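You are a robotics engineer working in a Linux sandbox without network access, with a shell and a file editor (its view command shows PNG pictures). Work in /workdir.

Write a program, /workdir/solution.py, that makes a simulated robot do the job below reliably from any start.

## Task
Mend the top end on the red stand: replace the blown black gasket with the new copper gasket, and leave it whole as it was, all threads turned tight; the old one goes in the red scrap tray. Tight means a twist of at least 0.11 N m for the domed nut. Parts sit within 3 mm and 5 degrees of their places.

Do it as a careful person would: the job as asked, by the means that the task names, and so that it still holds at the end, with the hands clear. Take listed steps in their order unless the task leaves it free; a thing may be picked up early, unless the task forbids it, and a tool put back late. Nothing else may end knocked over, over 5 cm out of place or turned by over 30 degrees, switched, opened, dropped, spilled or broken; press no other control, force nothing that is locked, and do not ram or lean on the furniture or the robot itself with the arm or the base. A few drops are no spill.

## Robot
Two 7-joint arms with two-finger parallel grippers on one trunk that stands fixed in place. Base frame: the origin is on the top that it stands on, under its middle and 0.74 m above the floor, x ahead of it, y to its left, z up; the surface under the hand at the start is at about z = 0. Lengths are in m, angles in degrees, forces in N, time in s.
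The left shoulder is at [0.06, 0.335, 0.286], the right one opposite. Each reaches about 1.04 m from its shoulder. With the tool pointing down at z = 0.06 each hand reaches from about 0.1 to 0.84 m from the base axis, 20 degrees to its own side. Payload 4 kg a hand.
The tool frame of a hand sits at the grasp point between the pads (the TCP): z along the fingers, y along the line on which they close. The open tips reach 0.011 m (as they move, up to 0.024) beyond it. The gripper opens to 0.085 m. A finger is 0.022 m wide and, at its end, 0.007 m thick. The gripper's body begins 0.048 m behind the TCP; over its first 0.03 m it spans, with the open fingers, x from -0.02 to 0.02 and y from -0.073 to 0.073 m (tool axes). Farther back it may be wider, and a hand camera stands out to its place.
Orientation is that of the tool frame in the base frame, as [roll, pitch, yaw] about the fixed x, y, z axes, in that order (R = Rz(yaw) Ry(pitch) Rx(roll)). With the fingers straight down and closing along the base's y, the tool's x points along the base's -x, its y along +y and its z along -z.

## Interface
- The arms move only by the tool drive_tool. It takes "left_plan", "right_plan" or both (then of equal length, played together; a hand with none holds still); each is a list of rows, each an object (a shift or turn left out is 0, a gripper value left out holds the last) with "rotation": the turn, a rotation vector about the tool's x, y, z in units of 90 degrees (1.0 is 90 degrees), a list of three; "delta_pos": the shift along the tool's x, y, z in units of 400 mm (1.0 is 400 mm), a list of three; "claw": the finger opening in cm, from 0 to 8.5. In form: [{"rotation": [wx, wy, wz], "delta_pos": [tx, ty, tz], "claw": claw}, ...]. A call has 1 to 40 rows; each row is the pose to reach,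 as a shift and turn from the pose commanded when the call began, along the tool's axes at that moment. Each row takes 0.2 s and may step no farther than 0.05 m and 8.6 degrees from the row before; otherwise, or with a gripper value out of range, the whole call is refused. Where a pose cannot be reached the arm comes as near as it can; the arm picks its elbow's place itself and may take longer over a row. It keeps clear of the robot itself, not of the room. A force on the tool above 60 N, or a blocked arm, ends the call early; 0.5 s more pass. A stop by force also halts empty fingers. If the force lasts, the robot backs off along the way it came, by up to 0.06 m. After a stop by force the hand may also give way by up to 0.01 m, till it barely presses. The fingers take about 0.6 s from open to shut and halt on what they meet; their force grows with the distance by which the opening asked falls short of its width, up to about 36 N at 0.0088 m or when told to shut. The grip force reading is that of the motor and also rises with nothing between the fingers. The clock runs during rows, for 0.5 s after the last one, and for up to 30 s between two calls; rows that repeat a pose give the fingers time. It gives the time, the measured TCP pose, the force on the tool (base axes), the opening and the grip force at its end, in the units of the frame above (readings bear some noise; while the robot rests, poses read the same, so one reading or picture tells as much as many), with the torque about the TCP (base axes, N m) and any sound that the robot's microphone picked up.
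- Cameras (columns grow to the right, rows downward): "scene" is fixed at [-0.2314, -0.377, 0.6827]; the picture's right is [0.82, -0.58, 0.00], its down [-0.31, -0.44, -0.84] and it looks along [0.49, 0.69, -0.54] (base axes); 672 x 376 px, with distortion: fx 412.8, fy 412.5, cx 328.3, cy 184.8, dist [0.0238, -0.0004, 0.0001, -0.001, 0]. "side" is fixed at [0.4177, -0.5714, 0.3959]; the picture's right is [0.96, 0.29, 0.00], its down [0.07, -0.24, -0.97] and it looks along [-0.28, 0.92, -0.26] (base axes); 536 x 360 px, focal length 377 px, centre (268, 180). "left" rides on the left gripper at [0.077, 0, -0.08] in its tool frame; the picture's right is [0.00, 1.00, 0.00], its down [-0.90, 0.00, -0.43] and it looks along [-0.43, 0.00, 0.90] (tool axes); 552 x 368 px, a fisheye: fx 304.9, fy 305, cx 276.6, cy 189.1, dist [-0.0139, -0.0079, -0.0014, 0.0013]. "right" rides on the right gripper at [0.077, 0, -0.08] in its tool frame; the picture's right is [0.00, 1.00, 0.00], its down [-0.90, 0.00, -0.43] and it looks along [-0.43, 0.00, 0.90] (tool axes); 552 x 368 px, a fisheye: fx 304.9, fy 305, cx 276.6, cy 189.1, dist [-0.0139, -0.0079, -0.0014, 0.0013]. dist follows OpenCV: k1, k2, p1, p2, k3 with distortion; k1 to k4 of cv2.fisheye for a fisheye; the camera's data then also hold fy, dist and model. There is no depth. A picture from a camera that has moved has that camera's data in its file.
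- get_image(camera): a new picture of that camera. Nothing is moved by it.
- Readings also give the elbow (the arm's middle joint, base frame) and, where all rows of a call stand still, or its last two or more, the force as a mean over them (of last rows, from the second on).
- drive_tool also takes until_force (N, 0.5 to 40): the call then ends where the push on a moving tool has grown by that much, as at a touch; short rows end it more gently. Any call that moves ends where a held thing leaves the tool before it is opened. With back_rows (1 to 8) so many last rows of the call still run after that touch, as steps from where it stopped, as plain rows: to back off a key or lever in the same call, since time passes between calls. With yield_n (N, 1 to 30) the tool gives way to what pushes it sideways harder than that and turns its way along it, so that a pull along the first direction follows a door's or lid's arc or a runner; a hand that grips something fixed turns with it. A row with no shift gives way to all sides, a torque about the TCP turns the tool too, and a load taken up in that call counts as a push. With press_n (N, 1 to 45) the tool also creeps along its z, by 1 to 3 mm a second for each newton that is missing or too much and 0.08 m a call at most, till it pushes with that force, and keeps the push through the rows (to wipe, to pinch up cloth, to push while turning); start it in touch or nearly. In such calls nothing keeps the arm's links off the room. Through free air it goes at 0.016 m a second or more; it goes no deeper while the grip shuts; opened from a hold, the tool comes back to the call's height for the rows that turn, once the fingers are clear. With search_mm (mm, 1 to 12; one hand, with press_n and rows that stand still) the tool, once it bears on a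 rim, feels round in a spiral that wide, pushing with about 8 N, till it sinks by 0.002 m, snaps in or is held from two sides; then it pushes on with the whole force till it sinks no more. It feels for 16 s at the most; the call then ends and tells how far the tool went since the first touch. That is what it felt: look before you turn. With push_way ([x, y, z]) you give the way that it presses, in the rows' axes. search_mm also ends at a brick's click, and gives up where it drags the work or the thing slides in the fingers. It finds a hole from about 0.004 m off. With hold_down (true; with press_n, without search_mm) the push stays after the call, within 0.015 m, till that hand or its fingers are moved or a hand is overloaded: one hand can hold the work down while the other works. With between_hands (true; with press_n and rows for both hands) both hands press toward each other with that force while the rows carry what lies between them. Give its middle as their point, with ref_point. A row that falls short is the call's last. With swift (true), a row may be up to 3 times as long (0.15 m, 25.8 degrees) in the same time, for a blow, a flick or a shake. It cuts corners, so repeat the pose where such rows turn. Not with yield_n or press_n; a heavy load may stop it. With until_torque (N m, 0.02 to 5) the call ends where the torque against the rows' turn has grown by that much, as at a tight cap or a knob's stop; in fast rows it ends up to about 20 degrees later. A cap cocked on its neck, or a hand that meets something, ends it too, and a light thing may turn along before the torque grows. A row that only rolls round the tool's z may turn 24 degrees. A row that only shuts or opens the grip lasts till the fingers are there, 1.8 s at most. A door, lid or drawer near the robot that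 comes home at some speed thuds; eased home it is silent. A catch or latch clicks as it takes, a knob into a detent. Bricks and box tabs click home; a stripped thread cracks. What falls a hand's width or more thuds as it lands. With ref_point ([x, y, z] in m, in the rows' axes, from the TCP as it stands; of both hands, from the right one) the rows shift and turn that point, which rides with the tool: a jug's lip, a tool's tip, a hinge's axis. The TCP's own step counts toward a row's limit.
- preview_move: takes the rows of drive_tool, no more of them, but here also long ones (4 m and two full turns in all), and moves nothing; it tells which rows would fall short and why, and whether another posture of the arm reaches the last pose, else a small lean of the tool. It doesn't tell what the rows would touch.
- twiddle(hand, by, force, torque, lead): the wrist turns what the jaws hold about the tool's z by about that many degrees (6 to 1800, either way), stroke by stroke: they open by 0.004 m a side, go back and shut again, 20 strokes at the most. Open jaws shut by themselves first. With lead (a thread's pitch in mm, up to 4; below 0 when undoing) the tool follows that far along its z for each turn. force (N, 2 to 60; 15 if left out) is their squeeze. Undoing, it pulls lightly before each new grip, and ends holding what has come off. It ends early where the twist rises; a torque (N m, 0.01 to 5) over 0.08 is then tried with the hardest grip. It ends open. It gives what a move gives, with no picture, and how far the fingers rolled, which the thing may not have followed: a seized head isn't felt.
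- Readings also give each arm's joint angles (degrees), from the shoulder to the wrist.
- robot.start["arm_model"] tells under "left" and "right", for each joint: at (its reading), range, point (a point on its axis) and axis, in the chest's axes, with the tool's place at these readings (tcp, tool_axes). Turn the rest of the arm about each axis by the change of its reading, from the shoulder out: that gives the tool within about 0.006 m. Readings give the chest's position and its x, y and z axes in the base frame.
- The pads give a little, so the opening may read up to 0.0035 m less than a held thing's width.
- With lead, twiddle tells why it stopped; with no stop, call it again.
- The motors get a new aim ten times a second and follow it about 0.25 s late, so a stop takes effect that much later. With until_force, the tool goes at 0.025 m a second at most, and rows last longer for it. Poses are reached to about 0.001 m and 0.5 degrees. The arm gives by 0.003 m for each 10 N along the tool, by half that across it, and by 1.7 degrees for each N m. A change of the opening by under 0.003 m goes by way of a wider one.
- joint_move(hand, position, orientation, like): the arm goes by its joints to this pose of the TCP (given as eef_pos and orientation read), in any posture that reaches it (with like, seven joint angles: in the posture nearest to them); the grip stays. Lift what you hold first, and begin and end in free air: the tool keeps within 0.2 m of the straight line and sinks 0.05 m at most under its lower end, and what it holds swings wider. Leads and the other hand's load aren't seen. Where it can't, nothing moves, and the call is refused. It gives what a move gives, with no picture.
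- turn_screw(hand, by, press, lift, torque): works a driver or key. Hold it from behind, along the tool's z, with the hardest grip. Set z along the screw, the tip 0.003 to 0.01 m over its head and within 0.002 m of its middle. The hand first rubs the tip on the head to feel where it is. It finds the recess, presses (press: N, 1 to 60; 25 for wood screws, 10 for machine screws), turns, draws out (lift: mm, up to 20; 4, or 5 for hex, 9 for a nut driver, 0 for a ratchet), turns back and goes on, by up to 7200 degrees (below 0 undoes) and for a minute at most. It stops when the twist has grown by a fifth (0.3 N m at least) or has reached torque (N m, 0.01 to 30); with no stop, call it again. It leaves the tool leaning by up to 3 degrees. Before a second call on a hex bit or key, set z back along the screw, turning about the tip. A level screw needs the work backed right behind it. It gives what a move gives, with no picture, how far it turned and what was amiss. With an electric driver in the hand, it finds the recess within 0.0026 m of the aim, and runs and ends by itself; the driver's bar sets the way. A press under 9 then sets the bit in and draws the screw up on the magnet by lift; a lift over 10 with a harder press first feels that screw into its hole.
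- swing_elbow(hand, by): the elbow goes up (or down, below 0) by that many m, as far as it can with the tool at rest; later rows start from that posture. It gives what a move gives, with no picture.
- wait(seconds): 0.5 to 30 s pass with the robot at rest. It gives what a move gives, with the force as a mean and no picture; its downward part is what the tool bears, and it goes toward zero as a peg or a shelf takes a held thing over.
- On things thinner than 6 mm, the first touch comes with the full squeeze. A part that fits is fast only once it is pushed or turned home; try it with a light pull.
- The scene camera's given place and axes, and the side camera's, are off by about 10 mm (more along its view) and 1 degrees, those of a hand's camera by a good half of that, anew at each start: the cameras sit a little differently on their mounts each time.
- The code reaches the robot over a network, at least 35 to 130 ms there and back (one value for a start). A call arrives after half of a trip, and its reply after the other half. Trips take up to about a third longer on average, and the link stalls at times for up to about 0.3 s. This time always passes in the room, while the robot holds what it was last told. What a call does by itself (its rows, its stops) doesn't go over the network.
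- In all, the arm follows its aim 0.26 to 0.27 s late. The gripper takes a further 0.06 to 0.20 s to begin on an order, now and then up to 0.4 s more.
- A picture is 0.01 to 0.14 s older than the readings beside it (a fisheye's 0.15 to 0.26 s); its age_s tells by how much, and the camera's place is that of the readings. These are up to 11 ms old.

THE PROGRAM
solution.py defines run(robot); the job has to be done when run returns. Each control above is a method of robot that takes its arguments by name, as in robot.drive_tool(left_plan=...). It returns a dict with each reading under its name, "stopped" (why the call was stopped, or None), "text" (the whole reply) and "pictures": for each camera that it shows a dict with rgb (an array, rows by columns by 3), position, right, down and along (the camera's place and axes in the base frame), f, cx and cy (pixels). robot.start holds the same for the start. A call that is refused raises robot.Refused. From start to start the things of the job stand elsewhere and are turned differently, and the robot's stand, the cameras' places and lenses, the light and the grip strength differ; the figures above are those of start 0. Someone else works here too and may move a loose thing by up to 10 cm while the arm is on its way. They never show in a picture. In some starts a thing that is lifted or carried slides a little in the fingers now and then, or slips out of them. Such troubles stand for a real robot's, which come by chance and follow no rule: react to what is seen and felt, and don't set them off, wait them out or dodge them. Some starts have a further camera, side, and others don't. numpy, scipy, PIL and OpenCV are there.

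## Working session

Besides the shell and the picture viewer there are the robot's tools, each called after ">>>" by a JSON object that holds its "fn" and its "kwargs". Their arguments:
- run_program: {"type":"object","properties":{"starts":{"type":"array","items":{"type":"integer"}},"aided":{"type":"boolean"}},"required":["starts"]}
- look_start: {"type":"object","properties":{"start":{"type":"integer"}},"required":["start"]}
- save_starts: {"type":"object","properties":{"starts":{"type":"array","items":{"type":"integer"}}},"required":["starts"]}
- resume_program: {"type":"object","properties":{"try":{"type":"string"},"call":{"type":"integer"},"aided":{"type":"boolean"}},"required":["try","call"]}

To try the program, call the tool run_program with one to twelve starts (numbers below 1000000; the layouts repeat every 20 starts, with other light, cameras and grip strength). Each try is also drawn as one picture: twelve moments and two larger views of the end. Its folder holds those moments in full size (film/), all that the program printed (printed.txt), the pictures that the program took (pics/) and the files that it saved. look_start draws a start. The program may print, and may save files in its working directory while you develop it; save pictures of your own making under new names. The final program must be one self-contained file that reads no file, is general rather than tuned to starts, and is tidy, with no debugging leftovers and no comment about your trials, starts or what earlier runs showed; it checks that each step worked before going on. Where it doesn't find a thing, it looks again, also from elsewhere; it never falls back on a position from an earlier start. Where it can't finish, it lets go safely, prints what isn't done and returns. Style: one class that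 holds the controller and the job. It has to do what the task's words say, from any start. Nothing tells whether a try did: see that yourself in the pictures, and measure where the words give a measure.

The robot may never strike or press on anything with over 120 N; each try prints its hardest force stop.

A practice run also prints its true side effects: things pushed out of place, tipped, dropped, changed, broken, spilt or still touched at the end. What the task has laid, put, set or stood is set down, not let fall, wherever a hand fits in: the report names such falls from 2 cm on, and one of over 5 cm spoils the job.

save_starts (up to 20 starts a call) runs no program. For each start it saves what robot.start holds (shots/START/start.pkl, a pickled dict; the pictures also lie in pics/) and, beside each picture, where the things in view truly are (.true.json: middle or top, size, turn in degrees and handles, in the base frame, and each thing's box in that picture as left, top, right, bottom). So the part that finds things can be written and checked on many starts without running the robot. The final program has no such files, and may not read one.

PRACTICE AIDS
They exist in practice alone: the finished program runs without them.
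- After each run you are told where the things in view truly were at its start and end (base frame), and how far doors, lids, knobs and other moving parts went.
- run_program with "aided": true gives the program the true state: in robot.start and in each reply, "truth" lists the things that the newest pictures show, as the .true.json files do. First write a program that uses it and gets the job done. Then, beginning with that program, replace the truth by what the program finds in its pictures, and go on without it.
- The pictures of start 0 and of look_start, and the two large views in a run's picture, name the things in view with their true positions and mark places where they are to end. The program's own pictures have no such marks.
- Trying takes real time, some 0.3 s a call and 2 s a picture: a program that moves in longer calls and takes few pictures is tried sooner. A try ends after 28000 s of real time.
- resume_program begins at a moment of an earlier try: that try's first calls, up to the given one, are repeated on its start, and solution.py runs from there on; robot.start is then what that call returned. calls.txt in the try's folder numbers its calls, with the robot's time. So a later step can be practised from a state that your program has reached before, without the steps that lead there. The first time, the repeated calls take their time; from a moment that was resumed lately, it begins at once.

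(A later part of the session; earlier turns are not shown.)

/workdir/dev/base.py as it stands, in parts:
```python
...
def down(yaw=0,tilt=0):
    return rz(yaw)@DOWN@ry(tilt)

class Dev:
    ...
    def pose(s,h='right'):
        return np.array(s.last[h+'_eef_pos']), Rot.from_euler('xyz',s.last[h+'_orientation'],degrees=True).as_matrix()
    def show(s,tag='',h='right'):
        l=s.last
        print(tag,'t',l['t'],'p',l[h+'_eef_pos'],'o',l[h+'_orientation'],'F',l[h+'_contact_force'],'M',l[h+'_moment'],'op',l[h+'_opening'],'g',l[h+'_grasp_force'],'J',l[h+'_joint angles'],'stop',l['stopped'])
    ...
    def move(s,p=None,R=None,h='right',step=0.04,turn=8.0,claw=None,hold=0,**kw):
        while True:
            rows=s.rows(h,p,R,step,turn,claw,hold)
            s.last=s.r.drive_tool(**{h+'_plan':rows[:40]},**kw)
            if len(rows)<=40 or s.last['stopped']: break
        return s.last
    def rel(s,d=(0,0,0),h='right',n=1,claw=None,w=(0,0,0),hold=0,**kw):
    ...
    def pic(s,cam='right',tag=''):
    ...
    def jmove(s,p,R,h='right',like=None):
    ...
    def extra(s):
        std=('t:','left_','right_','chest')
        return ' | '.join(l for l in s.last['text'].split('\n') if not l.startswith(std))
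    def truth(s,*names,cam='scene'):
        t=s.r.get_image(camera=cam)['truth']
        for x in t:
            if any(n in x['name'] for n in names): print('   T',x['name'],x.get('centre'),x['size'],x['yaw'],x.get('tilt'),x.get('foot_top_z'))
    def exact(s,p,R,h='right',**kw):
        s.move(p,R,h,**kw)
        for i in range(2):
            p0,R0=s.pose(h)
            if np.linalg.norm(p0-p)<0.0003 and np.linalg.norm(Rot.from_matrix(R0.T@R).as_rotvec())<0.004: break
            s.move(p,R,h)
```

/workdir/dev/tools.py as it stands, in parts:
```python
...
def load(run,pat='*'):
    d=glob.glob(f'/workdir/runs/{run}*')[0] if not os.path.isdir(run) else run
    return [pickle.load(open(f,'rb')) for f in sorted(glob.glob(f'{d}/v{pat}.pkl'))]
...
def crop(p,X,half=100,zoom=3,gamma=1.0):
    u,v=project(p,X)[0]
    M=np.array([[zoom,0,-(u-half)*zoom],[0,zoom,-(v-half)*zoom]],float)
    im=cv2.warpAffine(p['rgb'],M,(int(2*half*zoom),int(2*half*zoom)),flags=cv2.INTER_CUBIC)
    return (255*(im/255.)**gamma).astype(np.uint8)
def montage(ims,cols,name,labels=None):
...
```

>>> {"fn": "run_program", "kwargs": {"starts": [0], "aided": true}}

```text
start 0: the program ran to its end; ended at 234 s after 31 calls; force stops 0; side effects: none; picture: runs/003_start0/film.png
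truly, at the start (base frame, m): new copper gasket middle [0.328, 0.023, 0.021], turned -78.0 degrees; finned cylinder head middle [0.184, 0.208, 0.129], turned -90.0 degrees; camshaft middle [0.185, 0.215, 0.151], turned -90.0 degrees; rocker carrier middle [0.185, 0.205, 0.162], turned -90.0 degrees; domed nut middle [0.161, 0.234, 0.182], turned -90.0 degrees; domed nut middle [0.209, 0.234, 0.182], turned -90.0 degrees; domed nut middle [0.161, 0.176, 0.182], turned -90.0 degrees; domed nut middle [0.209, 0.176, 0.182], turned -90.0 degrees; blown black gasket middle [0.185, 0.195, 0.097], turned -90.0 degrees; scrap tray top [0.172, 0.015, 0.004], turned -90.0 degrees; top end leaflet middle [0.511, 0.147, 0.133], turned -94.0 degrees; wooden gasket rest middle [0.325, 0.038, 0.01], turned -78.0 degrees; red scrap tray middle [0.172, 0.015, 0.012], turned -90.0 degrees; ramp plate middle [0.35, -0.15, 0.007], turned -90.0 degrees; black starter ratchet middle [0.25, -0.15, 0.005], turned -90.0 degrees; long steel sleeve middle [0.175, -0.155, 0.02], turned -90.0 degrees
truly, at the end (base frame, m): new copper gasket middle [0.328, 0.023, 0.021], turned -78.0 degrees; finned cylinder head middle [0.184, 0.209, 0.129], turned -90.0 degrees; camshaft middle [0.185, 0.215, 0.151], turned -90.0 degrees; rocker carrier middle [0.185, 0.205, 0.162], turned -90.0 degrees; domed nut middle [0.161, 0.234, 0.182], turned -90.0 degrees; domed nut middle [0.209, 0.234, 0.182], turned -90.0 degrees; domed nut middle [0.161, 0.176, 0.182], turned -90.0 degrees; domed nut middle [0.209, 0.176, 0.19], turned -120.0 degrees; blown black gasket middle [0.185, 0.195, 0.097], turned -90.0 degrees; scrap tray top [0.172, 0.015, 0.004], turned -90.0 degrees; red scrap tray middle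 [0.172, 0.015, 0.012], turned -90.0 degrees; wooden gasket rest middle [0.325, 0.038, 0.01], turned -78.0 degrees; steel parts pan middle [0.315, 0.38, 0.008], turned -90.0 degrees; top end leaflet middle [0.511, 0.147, 0.133], turned -94.0 degrees; long steel sleeve middle [0.175, -0.155, 0.02], turned -90.0 degrees; black starter ratchet middle [0.25, -0.15, 0.005], turned -90.0 degrees
60.0 | strokes: 4
   T domed nut [0.161, 0.234, 0.182] [0.017, 0.017, 0.018] -90.0 0 [0.173, 0.191]
   T domed nut [0.209, 0.234, 0.182] [0.017, 0.017, 0.018] -90.0 0 [0.173, 0.191]
   T domed nut [0.161, 0.176, 0.182] [0.017, 0.017, 0.018] -90.0 0 [0.173, 0.191]
   T domed nut [0.209, 0.176, 0.185] [0.017, 0.017, 0.018] -91.0 0 [0.176, 0.194]
tw t 121.5 p [0.2087, 0.1758, 0.2053] o [179.1, 0.0, 179.5] F [-0.4, -0.2, -0.3] M [-0.01, 0.01, 0.01] op 0.0251 g 0.1 J [50.7, 40.0, -41.5, 78.2, 26.7, 70.7, 85.7] stop None
fingers rolled: -360.0 | strokes: 4
   T domed nut [0.161, 0.234, 0.182] [0.017, 0.017, 0.018] -90.0 0 [0.173, 0.191]
   T domed nut [0.209, 0.234, 0.182] [0.017, 0.017, 0.018] -90.0 0 [0.173, 0.191]
   T domed nut [0.161, 0.176, 0.182] [0.017, 0.017, 0.018] -90.0 0 [0.173, 0.191]
   T domed nut [0.209, 0.176, 0.186] [0.017, 0.017, 0.018] -93.0 0 [0.177, 0.195]
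tw t 158.8 p [0.2091, 0.1755, 0.2064] o [178.6, 0.0, 179.3] F [0.2, -0.8, -0.8] M [0.01, 0.0, -0.02] op 0.0251 g 0.1 J [50.4, 39.6, -41.5, 78.7, 26.5, 70.1, 85.7] stop None
fingers rolled: -360.0 | strokes: 4
   T domed nut [0.161, 0.234, 0.182] [0.017, 0.017, 0.018] -90.0 0 [0.173, 0.191]
   T domed nut [0.209, 0.234, 0.182] [0.017, 0.017, 0.018] -90.0 0 [0.173, 0.191]
   T domed nut [0.161, 0.176, 0.182] [0.017, 0.017, 0.018] -90.0 0 [0.173, 0.191]
   T domed nut [0.209, 0.176, 0.187] [0.017, 0.017, 0.018] -95.0 0 [0.178, 0.196]
tw t 196.4 p [0.2092, 0.1753, 0.2073] o [178.4, -0.4, 179.5] F [-0.1, -0.5, -0.1] M [0.04, -0.01, 0.03] op 0.0254 g 0.1 J [50.0, 39.5, -41.7, 78.7, 26.2, 70.0, 86.2] stop None
fingers rolled: -360.0 | strokes: 4
   T domed nut [0.161, 0.234, 0.182] [0.017, 0.017, 0.018] -90.0 0 [0.173, 0.191]
   T domed nut [0.209, 0.234, 0.182] [0.017, 0.017, 0.018] -90.0 0 [0.173, 0.191]
   T domed nut [0.161, 0.176, 0.182] [0.017, 0.017, 0.018] -90.0 0 [0.173, 0.191]
   T domed nut [0.209, 0.176, 0.189] [0.017, 0.017, 0.018] -121.0 0 [0.18, 0.197]
tw t 233.4 p [0.2099, 0.1753, 0.2085] o [178.3, -0.5, 179.9] F [-0.9, 0.0, 0.5] M [0.01, 0.02, -0.01] op 0.0222 g 0.0 J [49.8, 39.5, -41.9, 78.6, 26.1, 70.1, 86.7] stop None
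fingers rolled: -360.0 | strokes: 4
   T domed nut [0.161, 0.234, 0.182] [0.017, 0.017, 0.018] -90.0 0 [0.173, 0.191]
   T domed nut [0.209, 0.234, 0.182] [0.017, 0.017, 0.018] -90.0 0 [0.173, 0.191]
   T domed nut [0.161, 0.176, 0.182] [0.017, 0.017, 0.018] -90.0 0 [0.173, 0.191]
   T domed nut [0.209, 0.176, 0.19] [0.017, 0.017, 0.018] -120.0 0 [0.181, 0.199]
```

```bash
cd /workdir; cut -c1-260 runs/003_start0/printed.txt | head -22; cd dev; python3 -c "
from tools import *
P=load('003')
montage([crop(P[i],[0.209,0.176,0.182],70,3,1.0) for i in [0,1,2,3,7,8]],3,'a',[P[i]['tag'] for i in [0,1,2,3,7,8]])
"
```

```text
jm t 12.9 p [0.209, 0.1764, 0.3002] o [179.8, 0.0, 0.0] F [-0.4, -0.4, 0.6] M [0.0, -0.01, -0.07] op 0.0854 g 0.0 J [74.4, 30.9, 1.6, 65.9, -0.8, 83.4, -72.9] stop None

above t 15.9 p [0.2092, 0.1757, 0.2302] o [179.7, 0.0, 0.0] F [0.3, -0.5, 0.7] M [-0.03, 0.02, 0.01] op 0.0241 g 0.0 J [74.2, 33.2, 1.3, 75.0, -0.7, 72.2, -72.8] stop None
at t 18.2 p [0.209, 0.1755, 0.1998] o [179.9, -0.2, 0.0] F [0.2, -0.2, -0.5] M [0.03, 0.05, -0.05] op 0.0241 g 0.0 J [74.3, 34.4, 1.3, 78.7, -0.5, 67.0, -73.0] stop None
shut t 19.4 p [0.2092, 0.1759, 0.2007] o [-179.7, 0.2, 0.0] F [1.1, 1.8, -0.2] M [0.05, 0.0, 0.03] op 0.016 g 35.7 J [73.9, 34.3, 1.1, 78.8, -0.9, 66.7, -72.6] stop None
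   T domed nut [0.161, 0.234, 0.182] [0.017, 0.017, 0.018] -90.0 0 [0.173, 0.191]
   T domed nut [0.209, 0.234, 0.182] [0.017, 0.017, 0.018] -90.0 0 [0.173, 0.191]
   T domed nut [0.161, 0.176, 0.182] [0.017, 0.017, 0.018] -90.0 0 [0.173, 0.191]
   T domed nut [0.209, 0.176, 0.182] [0.017, 0.017, 0.018] -90.0 0 [0.173, 0.191]
tw t 46.9 p [0.209, 0.1759, 0.2027] o [179.7, 0.1, 179.6] F [-0.8, 0.8, 0.1] M [0.0, 0.01, 0.0] op 0.0251 g 0.0 J [50.6, 40.9, -42.5, 77.6, 27.9, 71.7, 85.0] stop None
fingers rolled: -360.0 | strokes: 3
   T domed nut [0.161, 0.234, 0.182] [0.017, 0.017, 0.018] -90.0 0 [0.173, 0.191]
   T domed nut [0.209, 0.234, 0.182] [0.017, 0.017, 0.018] -90.0 0 [0.173, 0.191]
   T domed nut [0.161, 0.176, 0.182] [0.017, 0.017, 0.018] -90.0 0 [0.173, 0.191]
   T domed nut [0.209, 0.176, 0.184] [0.017, 0.017, 0.018] -91.0 0 [0.175, 0.193]
tw t 84.5 p [0.2096, 0.1759, 0.2041] o [179.5, 0.1, 179.5] F [0.5, -0.3, -0.3] M [-0.01, 0.0, 0.0] op 0.0251 g 0.0 J [50.8, 40.4, -41.7, 77.7, 27.1, 71.4, 85.5] stop None
fingers rolled: -360.0 | strokes: 4
   T domed nut [0.161, 0.234, 0.182] [0.017, 0.017, 0.018] -90.0 0 [0.173, 0.191]
   T domed nut [0.209, 0.234, 0.182] [0.017, 0.017, 0.018] -90.0 0 [0.173, 0.191]
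   T domed nut [0.161, 0.176, 0.182] [0.017, 0.017, 0.018] -90.0 0 [0.173, 0.191]
   T domed nut [0.209, 0.176, 0.185] [0.017, 0.017, 0.018] -91.0 0 [0.176, 0.194]
tw t 121.5 p [0.2087, 0.1758, 0.2053] o [179.1, 0.0, 179.5] F [-0.4, -0.2, -0.3] M [-0.01, 0.01, 0.01] op 0.0251 g 0.1 J [50.7, 40.0, -41.5, 78.2, 26.7, 70.7, 85.7] stop None
```

View /workdir/pics/a.png

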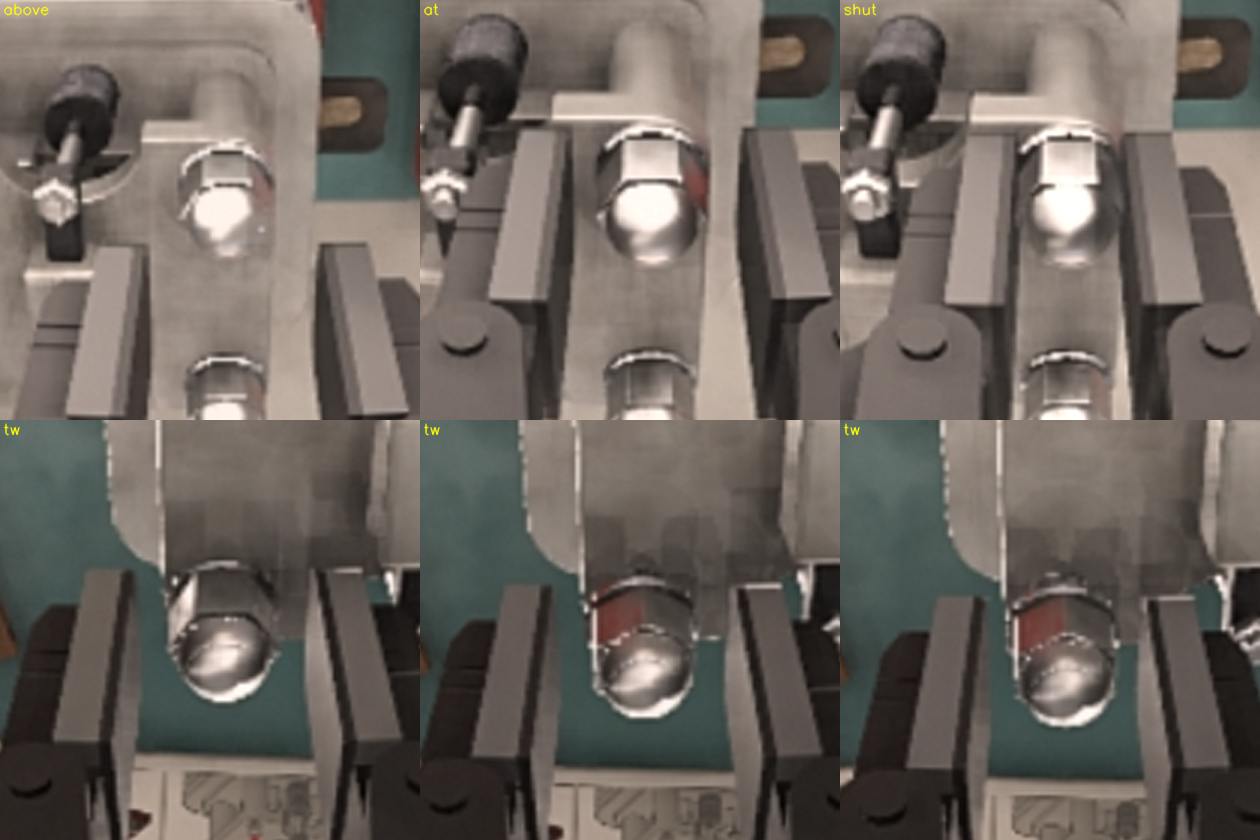

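```bash
cd /workdir/dev; tail -8 ../runs/003_start0/calls.txt; cat > e3.py <<'EOF'
def run(robot):
    d=Dev(robot)
    E=np.array([0.185,0.205,0.0])
    t0=time.time()
    d.last=robot.wait(seconds=0.5); d.show('w'); print(time.time()-t0)
    for i in range(6):
        d.last=robot.twiddle(hand='right',by=-240,force=30,lead=-1.25); d.show('tw'); print(d.extra(),time.time()-t0)
        d.truth('nut'); print(time.time()-t0)
        d.pic('right','tw')
        if d.last['right_grasp_force']>5: break
    d.rel([0,0,0.02],n=4); d.show('up'); d.truth('nut'); d.pic('right','up')
EOF
cat base.py e3.py > ../solution.py
```

```text
24 158.8 s get_image
25 158.9 s get_image
26 196.4 s twiddle
27 196.4 s get_image
28 196.5 s get_image
29 233.4 s twiddle
30 233.4 s get_image
31 233.5 s get_image
```

>>> {"fn": "resume_program", "kwargs": {"try": "003_start0", "call": 31, "aided": true}}

```text
start 0: the program ran to its end; ended at 257 s after 7 calls; force stops 0; side effects: head nut is still touched; picture: runs/004_start0/film.png
truly, at the start (base frame, m): new copper gasket middle [0.328, 0.023, 0.021], turned -78.0 degrees; finned cylinder head middle [0.184, 0.208, 0.129], turned -90.0 degrees; camshaft middle [0.185, 0.215, 0.151], turned -90.0 degrees; rocker carrier middle [0.185, 0.205, 0.162], turned -90.0 degrees; domed nut middle [0.161, 0.234, 0.182], turned -90.0 degrees; domed nut middle [0.209, 0.234, 0.182], turned -90.0 degrees; domed nut middle [0.161, 0.176, 0.182], turned -90.0 degrees; domed nut middle [0.209, 0.176, 0.182], turned -90.0 degrees; blown black gasket middle [0.185, 0.195, 0.097], turned -90.0 degrees; scrap tray top [0.172, 0.015, 0.004], turned -90.0 degrees; top end leaflet middle [0.511, 0.147, 0.133], turned -94.0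 degrees; wooden gasket rest middle [0.325, 0.038, 0.01], turned -78.0 degrees; red scrap tray middle [0.172, 0.015, 0.012], turned -90.0 degrees; ramp plate middle [0.35, -0.15, 0.007], turned -90.0 degrees; black starter ratchet middle [0.25, -0.15, 0.005], turned -90.0 degrees; long steel sleeve middle [0.175, -0.155, 0.02], turned -90.0 degrees
truly, at the end (base frame, m): new copper gasket middle [0.328, 0.023, 0.021], turned -78.0 degrees; finned cylinder head middle [0.184, 0.209, 0.129], turned -90.0 degrees; camshaft middle [0.185, 0.215, 0.151], turned -90.0 degrees; rocker carrier middle [0.185, 0.205, 0.162], turned -90.0 degrees; domed nut middle [0.161, 0.234, 0.182], turned -90.0 degrees; domed nut middle [0.209, 0.234, 0.182], turned -90.0 degrees; domed nut middle [0.161, 0.176, 0.182], turned -90.0 degrees; domed nut middle [0.209, 0.176, 0.215], turned 120.0 degrees; blown black gasket middle [0.185, 0.195, 0.097], turned -90.0 degrees; scrap tray top [0.172, 0.015, 0.004], turned -90.0 degrees; red scrap tray middle [0.172, 0.015, 0.012], turned -90.0 degrees; wooden gasket rest middle [0.325, 0.038, 0.01], turned -78.0 degrees; steel parts pan middle [0.315, 0.38, 0.008], turned -90.0 degrees; top end leaflet middle [0.511, 0.147, 0.133], turned -94.0 degrees; long steel sleeve middle [0.175, -0.155, 0.02], turned -90.0 degrees; black starter ratchet middle [0.25, -0.15, 0.005], turned -90.0 degrees
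w t 234.5 p [0.2097, 0.1755, 0.2087] o [178.3, -0.5, 179.9] F [-0.7, 0.5, -0.5] M [0.04, 0.02, 0.02] op 0.0221 g 0.1 J [49.8, 39.5, -41.9, 78.6, 26.1, 70.1, 86.7] stop None
1.2795884609222412
tw t 255.1 p [0.209, 0.1742, 0.2145] o [178.4, 1.6, -120.0] F [-0.2, 0.3, -0.5] M [-0.01, 0.01, 0.01] op 0.0138 g 35.6 J [43.4, 43.9, -56.8, 78.6, 36.4, 74.4, 139.3] stop it has come off its thread and is still held
fingers rolled: -240.0 | strokes: 3 | stopped: it has come off its thread and is still held 41.280234813690186
   T domed nut [0.161, 0.234, 0.182] [0.017, 0.017, 0.018] -90.0 0 [0.173, 0.191]
   T domed nut [0.209, 0.234, 0.182] [0.017, 0.017, 0.018] -90.0 0 [0.173, 0.191]
   T domed nut [0.161, 0.176, 0.182] [0.017, 0.017, 0.018] -90.0 0 [0.173, 0.191]
   T domed nut [0.209, 0.175, 0.196] [0.017, 0.017, 0.018] 120.0 4 [0.186, 0.206]
43.30987071990967
up t 256.6 p [0.2094, 0.1751, 0.2341] o [178.3, 1.6, -120.0] F [-0.2, 0.2, -0.7] M [-0.01, 0.01, -0.02] op 0.0138 g 36.2 J [43.5, 43.0, -57.3, 76.2, 35.5, 77.1, 140.3] stop None
   T domed nut [0.161, 0.234, 0.182] [0.017, 0.017, 0.018] -90.0 0 [0.173, 0.191]
   T domed nut [0.209, 0.234, 0.182] [0.017, 0.017, 0.018] -90.0 0 [0.173, 0.191]
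   T domed nut [0.161, 0.176, 0.182] [0.017, 0.017, 0.018] -90.0 0 [0.173, 0.191]
   T domed nut [0.209, 0.176, 0.215] [0.017, 0.017, 0.018] 120.0 4 [0.206, 0.225]
```

```bash
cd /workdir; ls runs; cut -c1-260 runs/004*/printed.txt | grep -v '0.182\]'
```

```text
002_start0
003_start0
004_start0
w t 234.5 p [0.2097, 0.1755, 0.2087] o [178.3, -0.5, 179.9] F [-0.7, 0.5, -0.5] M [0.04, 0.02, 0.02] op 0.0221 g 0.1 J [49.8, 39.5, -41.9, 78.6, 26.1, 70.1, 86.7] stop None
1.2795884609222412
tw t 255.1 p [0.209, 0.1742, 0.2145] o [178.4, 1.6, -120.0] F [-0.2, 0.3, -0.5] M [-0.01, 0.01, 0.01] op 0.0138 g 35.6 J [43.4, 43.9, -56.8, 78.6, 36.4, 74.4, 139.3] stop it has come off its thread and is still held
fingers rolled: -240.0 | strokes: 3 | stopped: it has come off its thread and is still held 41.280234813690186
   T domed nut [0.209, 0.175, 0.196] [0.017, 0.017, 0.018] 120.0 4 [0.186, 0.206]
43.30987071990967
up t 256.6 p [0.2094, 0.1751, 0.2341] o [178.3, 1.6, -120.0] F [-0.2, 0.2, -0.7] M [-0.01, 0.01, -0.02] op 0.0138 g 36.2 J [43.5, 43.0, -57.3, 76.2, 35.5, 77.1, 140.3] stop None
   T domed nut [0.209, 0.176, 0.215] [0.017, 0.017, 0.018] 120.0 4 [0.206, 0.225]
```

```bash
cd /workdir/dev; cat >> base.py <<'EOF'
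    def find(s,name):
        for x in s.r.start['truth']:
            if x['name']==name: return x
    def yaw(s,h='right'):
        R=s.pose(h)[1]; return np.degrees(np.arctan2(-R[1,0],-R[0,0]))
    def roll_rows(s,a0,a1,z0,z1,step=23.9):
        n=int(np.ceil(abs(a1-a0)/step))
        return [{'rotation':[0,0,(a0+(a1-a0)*i/n)/90],'delta_pos':[0,0,(z0+(z1-z0)*i/n)/0.4]} for i in range(1,n+1)]
EOF
cat > e4.py <<'EOF'
def run(robot):
    d=Dev(robot)
    t0=time.time(); print('real start',t0%10000)
    E=np.array(d.find('rocker carrier')['centre']); E[2]=0
    d.move([0.25,0.62,0.45],None,h='left')
    N=E+[0.024,-0.029,0]
    az=np.degrees(np.arctan2(N[1]+0.33,N[0]-0.06))
    S=300
    yaw0=-150-180+az
    R=down(yaw0)
    d.jmove(N+[0,0,0.30],R); d.show('jm')
    d.exact(N+[0,0,0.23],R,claw=0.024); d.show('above')
    d.exact(N+[0,0,0.2005],R); d.show('at')
    print(robot.preview_move(right_plan=d.roll_rows(0,-S,0,0))['text'])
    dz=-0.00125*S/360
    pull=-0.0012
    for i in range(10):
        rows=[]
        a,z=0,0
        if i:
            rows+=[{'claw':2.3}]
            rows+=d.roll_rows(0,S,0,-pull); a=S; z=-pull
        rows+=[dict(rotation=[0,0,a/90],delta_pos=[0,0,z/0.4],claw=0.0)]
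        rows+=d.roll_rows(a,a-S,z,z+dz+pull)
        rows+=[rows[-1]]*2
        d.last=robot.drive_tool(right_plan=rows); d.show('st'); print(d.extra(),round(time.time()-t0,1))
        if d.last['stopped']: break
        if i>2 and d.last['right_contact_force'][2]>-1.2: break
    d.rel([0,0,0.02],n=4,until_force=8); d.show('up'); d.truth('nut'); d.pic('right','up')
    print('real end',time.time()%10000)
EOF
cat base.py e4.py > ../solution.py
```

```text
(no output)
```

>>> {"fn": "run_program", "kwargs": {"starts": [0,8,3,4], "aided": true}}

```text
start 0: the program ran to its end; ended at 64 s after 16 calls; force stops 0; side effects: head nut is still touched; picture: runs/005_start0/film.png
truly, at the start (base frame, m): new copper gasket middle [0.328, 0.023, 0.021], turned -78.0 degrees; finned cylinder head middle [0.184, 0.208, 0.129], turned -90.0 degrees; camshaft middle [0.185, 0.215, 0.151], turned -90.0 degrees; rocker carrier middle [0.185, 0.205, 0.162], turned -90.0 degrees; domed nut middle [0.161, 0.234, 0.182], turned -90.0 degrees; domed nut middle [0.209, 0.234, 0.182], turned -90.0 degrees; domed nut middle [0.161, 0.176, 0.182], turned -90.0 degrees; domed nut middle [0.209, 0.176, 0.182], turned -90.0 degrees; blown black gasket middle [0.185, 0.195, 0.097], turned -90.0 degrees; scrap tray top [0.172, 0.015, 0.004], turned -90.0 degrees; top end leaflet middle [0.511, 0.147, 0.133], turned -94.0 degrees; wooden gasket rest middle [0.325, 0.038, 0.01], turned -78.0 degrees; red scrap tray middle [0.172, 0.015, 0.012], turned -90.0 degrees; ramp plate middle [0.35, -0.15, 0.007], turned -90.0 degrees; black starter ratchet middle [0.25, -0.15, 0.005], turned -90.0 degrees; long steel sleeve middle [0.175, -0.155, 0.02], turned -90.0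 degrees
truly, at the end (base frame, m): new copper gasket middle [0.328, 0.023, 0.021], turned -78.0 degrees; finned cylinder head middle [0.184, 0.208, 0.129], turned -90.0 degrees; camshaft middle [0.185, 0.215, 0.151], turned -90.0 degrees; rocker carrier middle [0.185, 0.205, 0.162], turned -90.0 degrees; domed nut middle [0.161, 0.234, 0.182], turned -90.0 degrees; domed nut middle [0.209, 0.234, 0.182], turned -90.0 degrees; domed nut middle [0.161, 0.176, 0.182], turned -90.0 degrees; domed nut middle [0.209, 0.176, 0.187], turned 44.0 degrees; blown black gasket middle [0.185, 0.195, 0.097], turned -90.0 degrees; scrap tray top [0.172, 0.015, 0.004], turned -90.0 degrees; red scrap tray middle [0.172, 0.015, 0.012], turned -90.0 degrees; wooden gasket rest middle [0.325, 0.038, 0.01], turned -78.0 degrees; steel parts pan middle [0.315, 0.38, 0.008], turned -90.0 degrees; top end leaflet middle [0.511, 0.147, 0.133], turned -94.0 degrees; long steel sleeve middle [0.175, -0.155, 0.02], turned -90.0 degrees; black starter ratchet middle [0.25, -0.15, 0.005], turned -90.0 degrees
real start 9376.047852516174
jm t 17.1 p [0.2089, 0.1762, 0.3001] o [-180.0, -0.1, -76.2] F [-0.4, -0.4, 0.6] M [0.0, -0.01, -0.07] op 0.0854 g 0.0 J [74.1, 30.8, 1.1, 66.0, -0.5, 83.2, -149.3] stop None
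above t 20.1 p [0.2085, 0.1764, 0.232] o [180.0, 0.1, -76.1] F [-0.5, 0.6, 0.6] M [-0.02, 0.06, 0.0] op 0.0241 g 0.0 J [74.1, 32.9, 1.0, 75.2, -0.7, 71.8, -149.1] stop None
at t 22.4 p [0.2092, 0.1758, 0.1999] o [-180.0, 0.1, -76.6] F [0.2, -0.2, -0.5] M [0.03, 0.05, -0.05] op 0.0241 g 0.0 J [74.2, 34.4, 1.3, 78.7, -0.9, 66.8, -149.4] stop None
every row is in reach
st t 28.8 p [0.2085, 0.1755, 0.2022] o [179.9, -0.2, -136.2] F [-2.0, 2.0, -2.1] M [0.11, 0.06, 0.01] op 0.0138 g 35.9 J [40.4, 55.8, -75.9, 76.8, 53.3, 86.2, 112.2] stop None
right joints allow a turn about the tool's z of: [350.0, -70.0] 38.9
st t 39.6 p [0.2079, 0.175, 0.202] o [179.9, 0.1, -136.3] F [-3.5, 1.5, -3.4] M [-0.03, 0.02, -0.01] op 0.0138 g 35.8 J [39.7, 58.9, -81.5, 77.3, 57.9, 89.4, 109.2] stop None
right joints allow a turn about the tool's z of: [350.0, -70.0] 59.8
st t 51.1 p [0.2082, 0.1751, 0.203] o [179.9, 0.1, -136.2] F [-3.9, 1.3, -2.7] M [-0.03, 0.07, -0.02] op 0.0138 g 35.7 J [39.9, 57.9, -80.1, 77.1, 56.6, 88.5, 110.1] stop None
right joints allow a turn about the tool's z of: [350.0, -70.0] 76.0
st t 62.5 p [0.2078, 0.1748, 0.2039] o [179.9, -0.1, -136.1] F [-4.7, 1.6, -0.1] M [0.05, -0.01, -0.03] op 0.0138 g 35.5 J [39.8, 58.0, -80.4, 76.9, 56.7, 88.9, 110.2] stop None
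right joints allow a turn about the tool's z of: [350.0, -70.0] 90.0
up t 63.6 p [0.2079, 0.1748, 0.2042] o [179.8, -0.4, -135.7] F [-3.6, 0.9, 0.3] M [-0.08, 0.0, -0.01] op 0.0138 g 35.7 J [39.8, 58.1, -80.3, 76.6, 56.4, 89.0, 110.9] stop stopped in row 3 (right hand): the force on the tool changed by as much as was asked; the commanded pose now lies on the row's line, as far along as the tool got
   T domed nut [0.161, 0.234, 0.182] [0.017, 0.017, 0.018] -90.0 0 [0.173, 0.191]
   T domed nut [0.209, 0.234, 0.182] [0.017, 0.017, 0.018] -90.0 0 [0.173, 0.191]
   T domed nut [0.161, 0.176, 0.182] [0.017, 0.017, 0.018] -90.0 0 [0.173, 0.191]
   T domed nut [0.209, 0.176, 0.187] [0.017, 0.017, 0.018] 44.0 0 [0.178, 0.195]
real end 9471.52945613861

start 8: the program ran to its end; ended at 66 s after 16 calls; force stops 0; side effects: head nut is still touched; picture: runs/005_start8/film.png
truly, at the start (base frame, m): new copper gasket middle [0.315, 0.127, 0.021], turned -95.0 degrees; finned cylinder head middle [0.184, 0.259, 0.129], turned -90.0 degrees; camshaft middle [0.185, 0.265, 0.151], turned -90.0 degrees; rocker carrier middle [0.185, 0.255, 0.162], turned -90.0 degrees; domed nut middle [0.161, 0.284, 0.182], turned -90.0 degrees; domed nut middle [0.209, 0.284, 0.182], turned -90.0 degrees; domed nut middle [0.161, 0.226, 0.182], turned -90.0 degrees; domed nut middle [0.209, 0.226, 0.182], turned -90.0 degrees; blown black gasket middle [0.185, 0.245, 0.097], turned -90.0 degrees; scrap tray top [0.172, 0.065, 0.004], turned -90.0 degrees; top end leaflet middle [0.498, 0.257, 0.133], turned -89.0 degrees; steel parts pan middle [0.315, 0.43, 0.008], turned -90.0 degrees; ramp plate middle [0.35, -0.1, 0.007], turned -90.0 degrees; wooden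 gasket rest middle [0.317, 0.142, 0.01], turned -95.0 degrees
truly, at the end (base frame, m): new copper gasket middle [0.315, 0.127, 0.021], turned -95.0 degrees; finned cylinder head middle [0.184, 0.259, 0.129], turned -90.0 degrees; camshaft middle [0.185, 0.265, 0.151], turned -90.0 degrees; rocker carrier middle [0.185, 0.255, 0.162], turned -90.0 degrees; domed nut middle [0.161, 0.284, 0.182], turned -90.0 degrees; domed nut middle [0.209, 0.284, 0.182], turned -90.0 degrees; domed nut middle [0.161, 0.226, 0.182], turned -90.0 degrees; domed nut middle [0.209, 0.226, 0.187], turned 45.0 degrees; blown black gasket middle [0.185, 0.245, 0.097], turned -90.0 degrees; scrap tray top [0.172, 0.065, 0.004], turned -90.0 degrees; wooden gasket rest middle [0.317, 0.142, 0.01], turned -95.0 degrees; red scrap tray middle [0.172, 0.065, 0.012], turned -90.0 degrees; steel parts pan middle [0.315, 0.43, 0.008], turned -90.0 degrees; top end leaflet middle [0.498, 0.257, 0.133], turned -89.0 degrees; long steel sleeve middle [0.175, -0.105, 0.02], turned -90.0 degrees; black starter ratchet middle [0.25, -0.1, 0.005], turned -90.0 degrees
real start 9376.065797328949
jm t 17.8 p [0.2085, 0.2258, 0.2994] o [-179.9, -0.1, -75.1] F [-0.2, 0.3, -0.8] M [0.02, 0.02, 0.0] op 0.0851 g 0.0 J [80.6, 38.4, 12.8, 53.3, -7.8, 89.1, -145.4] stop None
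above t 20.3 p [0.21, 0.2267, 0.2303] o [-179.8, 0.0, -75.3] F [-0.9, 0.4, -1.1] M [0.0, -0.03, 0.03] op 0.0231 g 0.1 J [81.0, 39.8, 12.5, 63.3, -8.1, 77.5, -144.8] stop None
at t 22.8 p [0.2098, 0.2258, 0.2009] o [-179.8, 0.0, -74.8] F [0.6, -0.4, -0.2] M [0.0, 0.02, -0.04] op 0.0231 g 0.0 J [81.0, 40.9, 12.3, 66.9, -8.2, 72.9, -144.0] stop None
every row is in reach
st t 29.1 p [0.2091, 0.2263, 0.2022] o [179.6, 0.1, -135.0] F [-1.5, 1.0, -2.2] M [-0.02, -0.06, 0.05] op 0.0139 g 26.6 J [48.1, 56.7, -68.4, 65.1, 51.0, 86.9, 119.3] stop None
right joints allow a turn about the tool's z of: [350.0, -60.0] 38.8
st t 39.9 p [0.2084, 0.2258, 0.2034] o [179.7, 0.2, -134.8] F [-3.3, 0.4, -3.4] M [0.02, 0.06, -0.01] op 0.0139 g 26.9 J [47.6, 58.2, -72.1, 65.1, 54.0, 88.8, 117.9] stop None
right joints allow a turn about the tool's z of: [350.0, -60.0] 60.3
st t 52.0 p [0.2087, 0.2258, 0.2044] o [179.9, 0.1, -134.8] F [-4.8, 0.2, -2.9] M [0.01, 0.05, -0.01] op 0.0139 g 26.5 J [48.7, 55.9, -66.8, 64.8, 49.7, 86.6, 120.1] stop None
right joints allow a turn about the tool's z of: [350.0, -60.0] 76.4
st t 64.3 p [0.2087, 0.2257, 0.2046] o [179.8, 0.2, -134.8] F [-3.4, 1.1, 0.3] M [-0.02, 0.03, 0.01] op 0.0139 g 26.8 J [47.4, 59.0, -74.0, 65.0, 55.6, 90.0, 117.3] stop None
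right joints allow a turn about the tool's z of: [350.0, -60.0] 90.6
up t 65.4 p [0.2087, 0.2258, 0.2047] o [179.8, 0.0, -134.5] F [-1.9, -0.3, -0.3] M [-0.05, 0.05, 0.02] op 0.0139 g 26.7 J [47.5, 59.0, -73.7, 64.7, 55.3, 90.0, 117.7] stop stopped in row 3 (right hand): the force on the tool changed by as much as was asked; the commanded pose now lies on the row's line, as far along as the tool got
   T domed nut [0.161, 0.284, 0.182] [0.017, 0.017, 0.018] -90.0 0 [0.173, 0.191]
   T domed nut [0.209, 0.284, 0.182] [0.017, 0.017, 0.018] -90.0 0 [0.173, 0.191]
   T domed nut [0.161, 0.226, 0.182] [0.017, 0.017, 0.018] -90.0 0 [0.173, 0.191]
   T domed nut [0.209, 0.226, 0.187] [0.017, 0.017, 0.018] 45.0 0 [0.178, 0.195]
real end 9471.458965539932

start 3: the program ran to its end; ended at 106 s after 20 calls; force stops 0; side effects: head nut is still touched; picture: runs/005_start3/film.png
truly, at the start (base frame, m): new copper gasket middle [0.423, 0.019, 0.021], turned -80.0 degrees; finned cylinder head middle [0.284, 0.109, 0.129], turned -90.0 degrees; camshaft middle [0.285, 0.115, 0.151], turned -90.0 degrees; rocker carrier middle [0.285, 0.105, 0.162], turned -90.0 degrees; domed nut middle [0.261, 0.134, 0.182], turned -90.0 degrees; domed nut middle [0.309, 0.134, 0.182], turned -90.0 degrees; domed nut middle [0.261, 0.076, 0.182], turned -90.0 degrees; domed nut middle [0.309, 0.076, 0.182], turned -90.0 degrees; blown black gasket middle [0.285, 0.095, 0.097], turned -90.0 degrees; scrap tray top [0.272, -0.085, 0.004], turned -90.0 degrees; red scrap tray middle [0.272, -0.085, 0.012], turned -90.0 degrees; wooden gasket rest middle [0.421, 0.034, 0.01], turned -80.0 degrees; top end leaflet middle [0.61, 0.065, 0.133], turned -86.0 degrees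; long steel sleeve middle [0.275, -0.255, 0.02], turned -90.0 degrees; black starter ratchet middle [0.35, -0.25, 0.005], turned -90.0 degrees; ramp plate middle [0.45, -0.25, 0.007], turned -90.0 degrees
truly, at the end (base frame, m): new copper gasket middle [0.423, 0.019, 0.021], turned -80.0 degrees; finned cylinder head middle [0.284, 0.109, 0.129], turned -90.0 degrees; camshaft middle [0.285, 0.115, 0.151], turned -90.0 degrees; rocker carrier middle [0.285, 0.105, 0.162], turned -90.0 degrees; domed nut middle [0.261, 0.134, 0.182], turned -90.0 degrees; domed nut middle [0.309, 0.134, 0.182], turned -90.0 degrees; domed nut middle [0.261, 0.076, 0.182], turned -90.0 degrees; domed nut middle [0.309, 0.076, 0.212], turned 149.0 degrees; blown black gasket middle [0.285, 0.095, 0.097], turned -90.0 degrees; scrap tray top [0.272, -0.085, 0.004], turned -90.0 degrees; wooden gasket rest middle [0.421, 0.034, 0.01], turned -80.0 degrees; red scrap tray middle [0.272, -0.085, 0.012], turned -90.0 degrees; steel parts pan middle [0.415, 0.28, 0.008], turned -90.0 degrees; top end leaflet middle [0.61, 0.065, 0.133], turned -86.0 degrees; long steel sleeve middle [0.275, -0.255, 0.02], turned -90.0 degrees; black starter ratchet middle [0.35, -0.25, 0.005], turned -90.0 degrees
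 29.1 p [0.3093, 0.0761, 0.2012] o [180.0, 0.1, -151.7] F [-0.3, 0.4, -2.9] M [-0.03, -0.02, 0.01] op 0.0142 g 41.1 J [19.1, 59.0, -88.3, 88.1, 59.1, 89.6, 101.7] stop None
right joints allow a turn about the tool's z of: [360.0, -80.0] 38.7
st t 39.4 p [0.3084, 0.0758, 0.2019] o [180.0, -0.2, -151.2] F [-5.6, -1.3, -2.4] M [0.04, 0.06, 0.0] op 0.0142 g 40.3 J [19.3, 53.8, -81.0, 88.0, 53.1, 84.0, 106.5] stop None
right joints allow a turn about the tool's z of: [360.0, -80.0] 59.4
st t 50.7 p [0.309, 0.0762, 0.2029] o [-180.0, 0.1, -151.5] F [-1.2, -0.2, -3.6] M [-0.02, 0.01, 0.0] op 0.0142 g 40.8 J [19.1, 57.1, -85.9, 88.0, 57.1, 87.6, 103.4] stop None
right joints allow a turn about the tool's z of: [360.0, -80.0] 76.2
st t 61.2 p [0.3087, 0.0761, 0.204] o [180.0, 0.1, -151.6] F [-1.2, -0.2, -2.5] M [-0.02, 0.03, -0.01] op 0.0142 g 40.7 J [19.0, 57.0, -86.1, 87.9, 57.0, 87.8, 103.3] stop None
right joints allow a turn about the tool's z of: [360.0, -80.0] 89.3
st t 71.4 p [0.3091, 0.0763, 0.2049] o [-180.0, 0.0, -151.5] F [-2.1, 0.7, -3.4] M [0.0, 0.01, 0.02] op 0.0142 g 40.9 J [19.3, 53.8, -81.5, 87.7, 53.3, 84.5, 106.1] stop None
right joints allow a turn about the tool's z of: [360.0, -80.0] 101.2
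st t 81.8 p [0.3088, 0.0757, 0.2063] o [179.8, 0.0, -151.4] F [-4.2, 3.6, -4.2] M [0.02, -0.03, -0.02] op 0.0142 g 41.0 J [18.9, 57.4, -86.9, 87.7, 57.2, 88.5, 103.3] stop None
right joints allow a turn about the tool's z of: [360.0, -80.0] 113.3
st t 93.1 p [0.3086, 0.0759, 0.2069] o [180.0, -0.1, -151.0] F [-4.5, 0.2, -4.8] M [-0.03, 0.08, 0.03] op 0.0142 g 40.8 J [19.1, 57.6, -87.3, 87.5, 57.5, 89.1, 103.5] stop None
right joints allow a turn about the tool's z of: [360.0, -80.0] 136.5
st t 104.2 p [0.3098, 0.0762, 0.2088] o [-179.9, -0.2, -151.6] F [-0.4, -0.1, 0.7] M [-0.01, -0.01, -0.02] op 0.0142 g 41.0 J [19.1, 58.6, -88.7, 87.0, 58.5, 90.6, 102.5] stop None
right joints allow a turn about the tool's z of: [360.0, -80.0] 159.0
up t 105.7 p [0.3094, 0.0762, 0.2294] o [-179.9, -0.1, -151.6] F [1.1, -0.6, -0.6] M [0.01, 0.01, -0.01] op 0.0142 g 40.7 J [19.3, 56.9, -89.4, 84.9, 56.9, 92.4, 103.6] stop None
   T domed nut [0.261, 0.134, 0.182] [0.017, 0.017, 0.018] -90.0 0 [0.173, 0.191]
   T domed nut [0.309, 0.134, 0.182] [0.017, 0.017, 0.018] -90.0 0 [0.173, 0.191]
   T domed nut [0.261, 0.076, 0.182] [0.017, 0.017, 0.018] -90.0 0 [0.173, 0.191]
   T domed nut [0.309, 0.076, 0.212] [0.017, 0.017, 0.018] 149.0 1 [0.203, 0.221]
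real end 9542.4747838974

start 4: the program ran to its end; ended at 107 s after 20 calls; force stops 0; side effects: head nut is still touched; picture: runs/005_start4/film.png
truly, at the start (base frame, m): new copper gasket middle [0.313, -0.055, 0.021], turned -88.0 degrees; finned cylinder head middle [0.184, 0.109, 0.129], turned -90.0 degrees; camshaft middle [0.185, 0.115, 0.151], turned -90.0 degrees; rocker carrier middle [0.185, 0.105, 0.162], turned -90.0 degrees; domed nut middle [0.161, 0.134, 0.182], turned -90.0 degrees; domed nut middle [0.209, 0.134, 0.182], turned -90.0 degrees; domed nut middle [0.161, 0.076, 0.182], turned -90.0 degrees; domed nut middle [0.209, 0.076, 0.182], turned -90.0 degrees; blown black gasket middle [0.185, 0.095, 0.097], turned -90.0 degrees; scrap tray top [0.172, -0.085, 0.004], turned -90.0 degrees; top end leaflet middle [0.501, 0.054, 0.133], turned -85.0 degrees; wooden gasket rest middle [0.313, -0.039, 0.01], turned -88.0 degrees; ramp plate middle [0.35, -0.25, 0.007], turned -90.0 degrees; red scrap tray middle [0.172, -0.085, 0.012], turned -90.0 degrees; black starter ratchet middle [0.25, -0.25, 0.005], turned -90.0 degrees; steel parts pan middle [0.315, 0.28, 0.008], turned -90.0 degrees
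truly, at the end (base frame, m): new copper gasket middle [0.313, -0.055, 0.021], turned -88.0 degrees; finned cylinder head middle [0.184, 0.109, 0.129], turned -90.0 degrees; camshaft middle [0.185, 0.115, 0.151], turned -90.0 degrees; rocker carrier middle [0.185, 0.105, 0.162], turned -90.0 degrees; domed nut middle [0.161, 0.134, 0.182], turned -90.0 degrees; domed nut middle [0.209, 0.134, 0.182], turned -90.0 degrees; domed nut middle [0.161, 0.076, 0.182], turned -90.0 degrees; domed nut middle [0.208, 0.075, 0.212], turned 160.0 degrees; blown black gasket middle [0.185, 0.095, 0.097], turned -90.0 degrees; scrap tray top [0.172, -0.085, 0.004], turned -90.0 degrees; wooden gasket rest middle [0.313, -0.039, 0.01], turned -88.0 degrees; red scrap tray middle [0.172, -0.085, 0.012], turned -90.0 degrees; top end leaflet middle [0.501, 0.054, 0.133], turned -85.0 degrees; steel parts pan middle [0.315, 0.28, 0.008], turned -90.0 degrees; long steel sleeve middle [0.175, -0.255, 0.02], turned -90.0 degrees; black starter ratchet middle [0.25, -0.25, 0.005], turned -90.0 degrees
e
every row is in reach
st t 27.5 p [0.2087, 0.0757, 0.2014] o [179.8, 0.2, -139.7] F [-3.9, 1.9, -2.1] M [0.07, 0.02, 0.04] op 0.014 g 27.6 J [25.8, 57.6, -92.1, 97.0, 57.8, 87.8, 97.4] stop None
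right joints allow a turn about the tool's z of: [360.0, -90.0] 36.8
st t 38.5 p [0.2091, 0.0763, 0.2017] o [179.9, 0.2, -139.9] F [-5.8, -0.5, -4.3] M [-0.05, 0.07, 0.0] op 0.014 g 28.2 J [25.8, 56.5, -90.7, 96.8, 56.7, 86.7, 98.3] stop None
right joints allow a turn about the tool's z of: [320.0, -90.0] 59.8
st t 49.7 p [0.2086, 0.0755, 0.203] o [179.8, 0.2, -139.7] F [-5.5, -1.4, -0.6] M [-0.08, 0.07, -0.04] op 0.014 g 27.2 J [25.6, 56.4, -90.9, 96.9, 56.6, 86.7, 98.4] stop None
right joints allow a turn about the tool's z of: [320.0, -90.0] 75.8
st t 61.1 p [0.2087, 0.0756, 0.2039] o [179.7, 0.4, -139.9] F [-4.7, 2.1, -4.7] M [-0.02, 0.06, -0.02] op 0.014 g 27.9 J [25.4, 55.1, -89.7, 97.0, 55.6, 85.3, 99.0] stop None
right joints allow a turn about the tool's z of: [360.0, -90.0] 90.5
st t 72.4 p [0.2088, 0.0758, 0.2051] o [179.8, 0.0, -139.4] F [-6.8, -0.2, -2.4] M [0.01, 0.09, 0.03] op 0.014 g 28.2 J [25.7, 56.7, -91.4, 96.5, 56.7, 87.4, 98.7] stop None
right joints allow a turn about the tool's z of: [320.0, -90.0] 103.1
st t 84.0 p [0.2093, 0.076, 0.206] o [179.8, 0.0, -139.6] F [-5.2, 0.8, -4.8] M [0.03, 0.11, -0.02] op 0.014 g 27.6 J [26.1, 60.3, -95.8, 96.4, 59.8, 91.6, 95.9] stop None
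right joints allow a turn about the tool's z of: [320.0, -90.0] 120.1
st t 95.2 p [0.2088, 0.0758, 0.2072] o [179.7, 0.1, -139.8] F [-4.9, 0.9, -5.0] M [0.05, 0.03, 0.01] op 0.014 g 27.4 J [25.6, 56.5, -91.6, 96.4, 56.5, 87.5, 98.4] stop None
right joints allow a turn about the tool's z of: [320.0, -90.0] 142.3
st t 105.9 p [0.2097, 0.076, 0.2093] o [179.8, 0.1, -139.9] F [-1.7, 1.9, 0.1] M [0.0, 0.06, -0.03] op 0.014 g 27.8 J [25.5, 51.4, -85.7, 96.1, 51.9, 82.6, 102.5] stop None
right joints allow a turn about the tool's z of: [330.0, -90.0] 164.6
up t 107.3 p [0.2089, 0.0758, 0.2297] o [180.0, 0.1, -140.3] F [0.0, -0.6, -0.2] M [-0.03, 0.0, -0.03] op 0.014 g 27.7 J [25.5, 49.7, -86.6, 93.9, 50.0, 84.8, 103.5] stop None
   T domed nut [0.161, 0.134, 0.182] [0.017, 0.017, 0.018] -90.0 0 [0.173, 0.191]
   T domed nut [0.209, 0.134, 0.182] [0.017, 0.017, 0.018] -90.0 0 [0.173, 0.191]
   T domed nut [0.161, 0.076, 0.182] [0.017, 0.017, 0.018] -90.0 0 [0.173, 0.191]
   T domed nut [0.208, 0.075, 0.212] [0.017, 0.017, 0.018] 160.0 0 [0.203, 0.221]
real end 9547.010670661926
```

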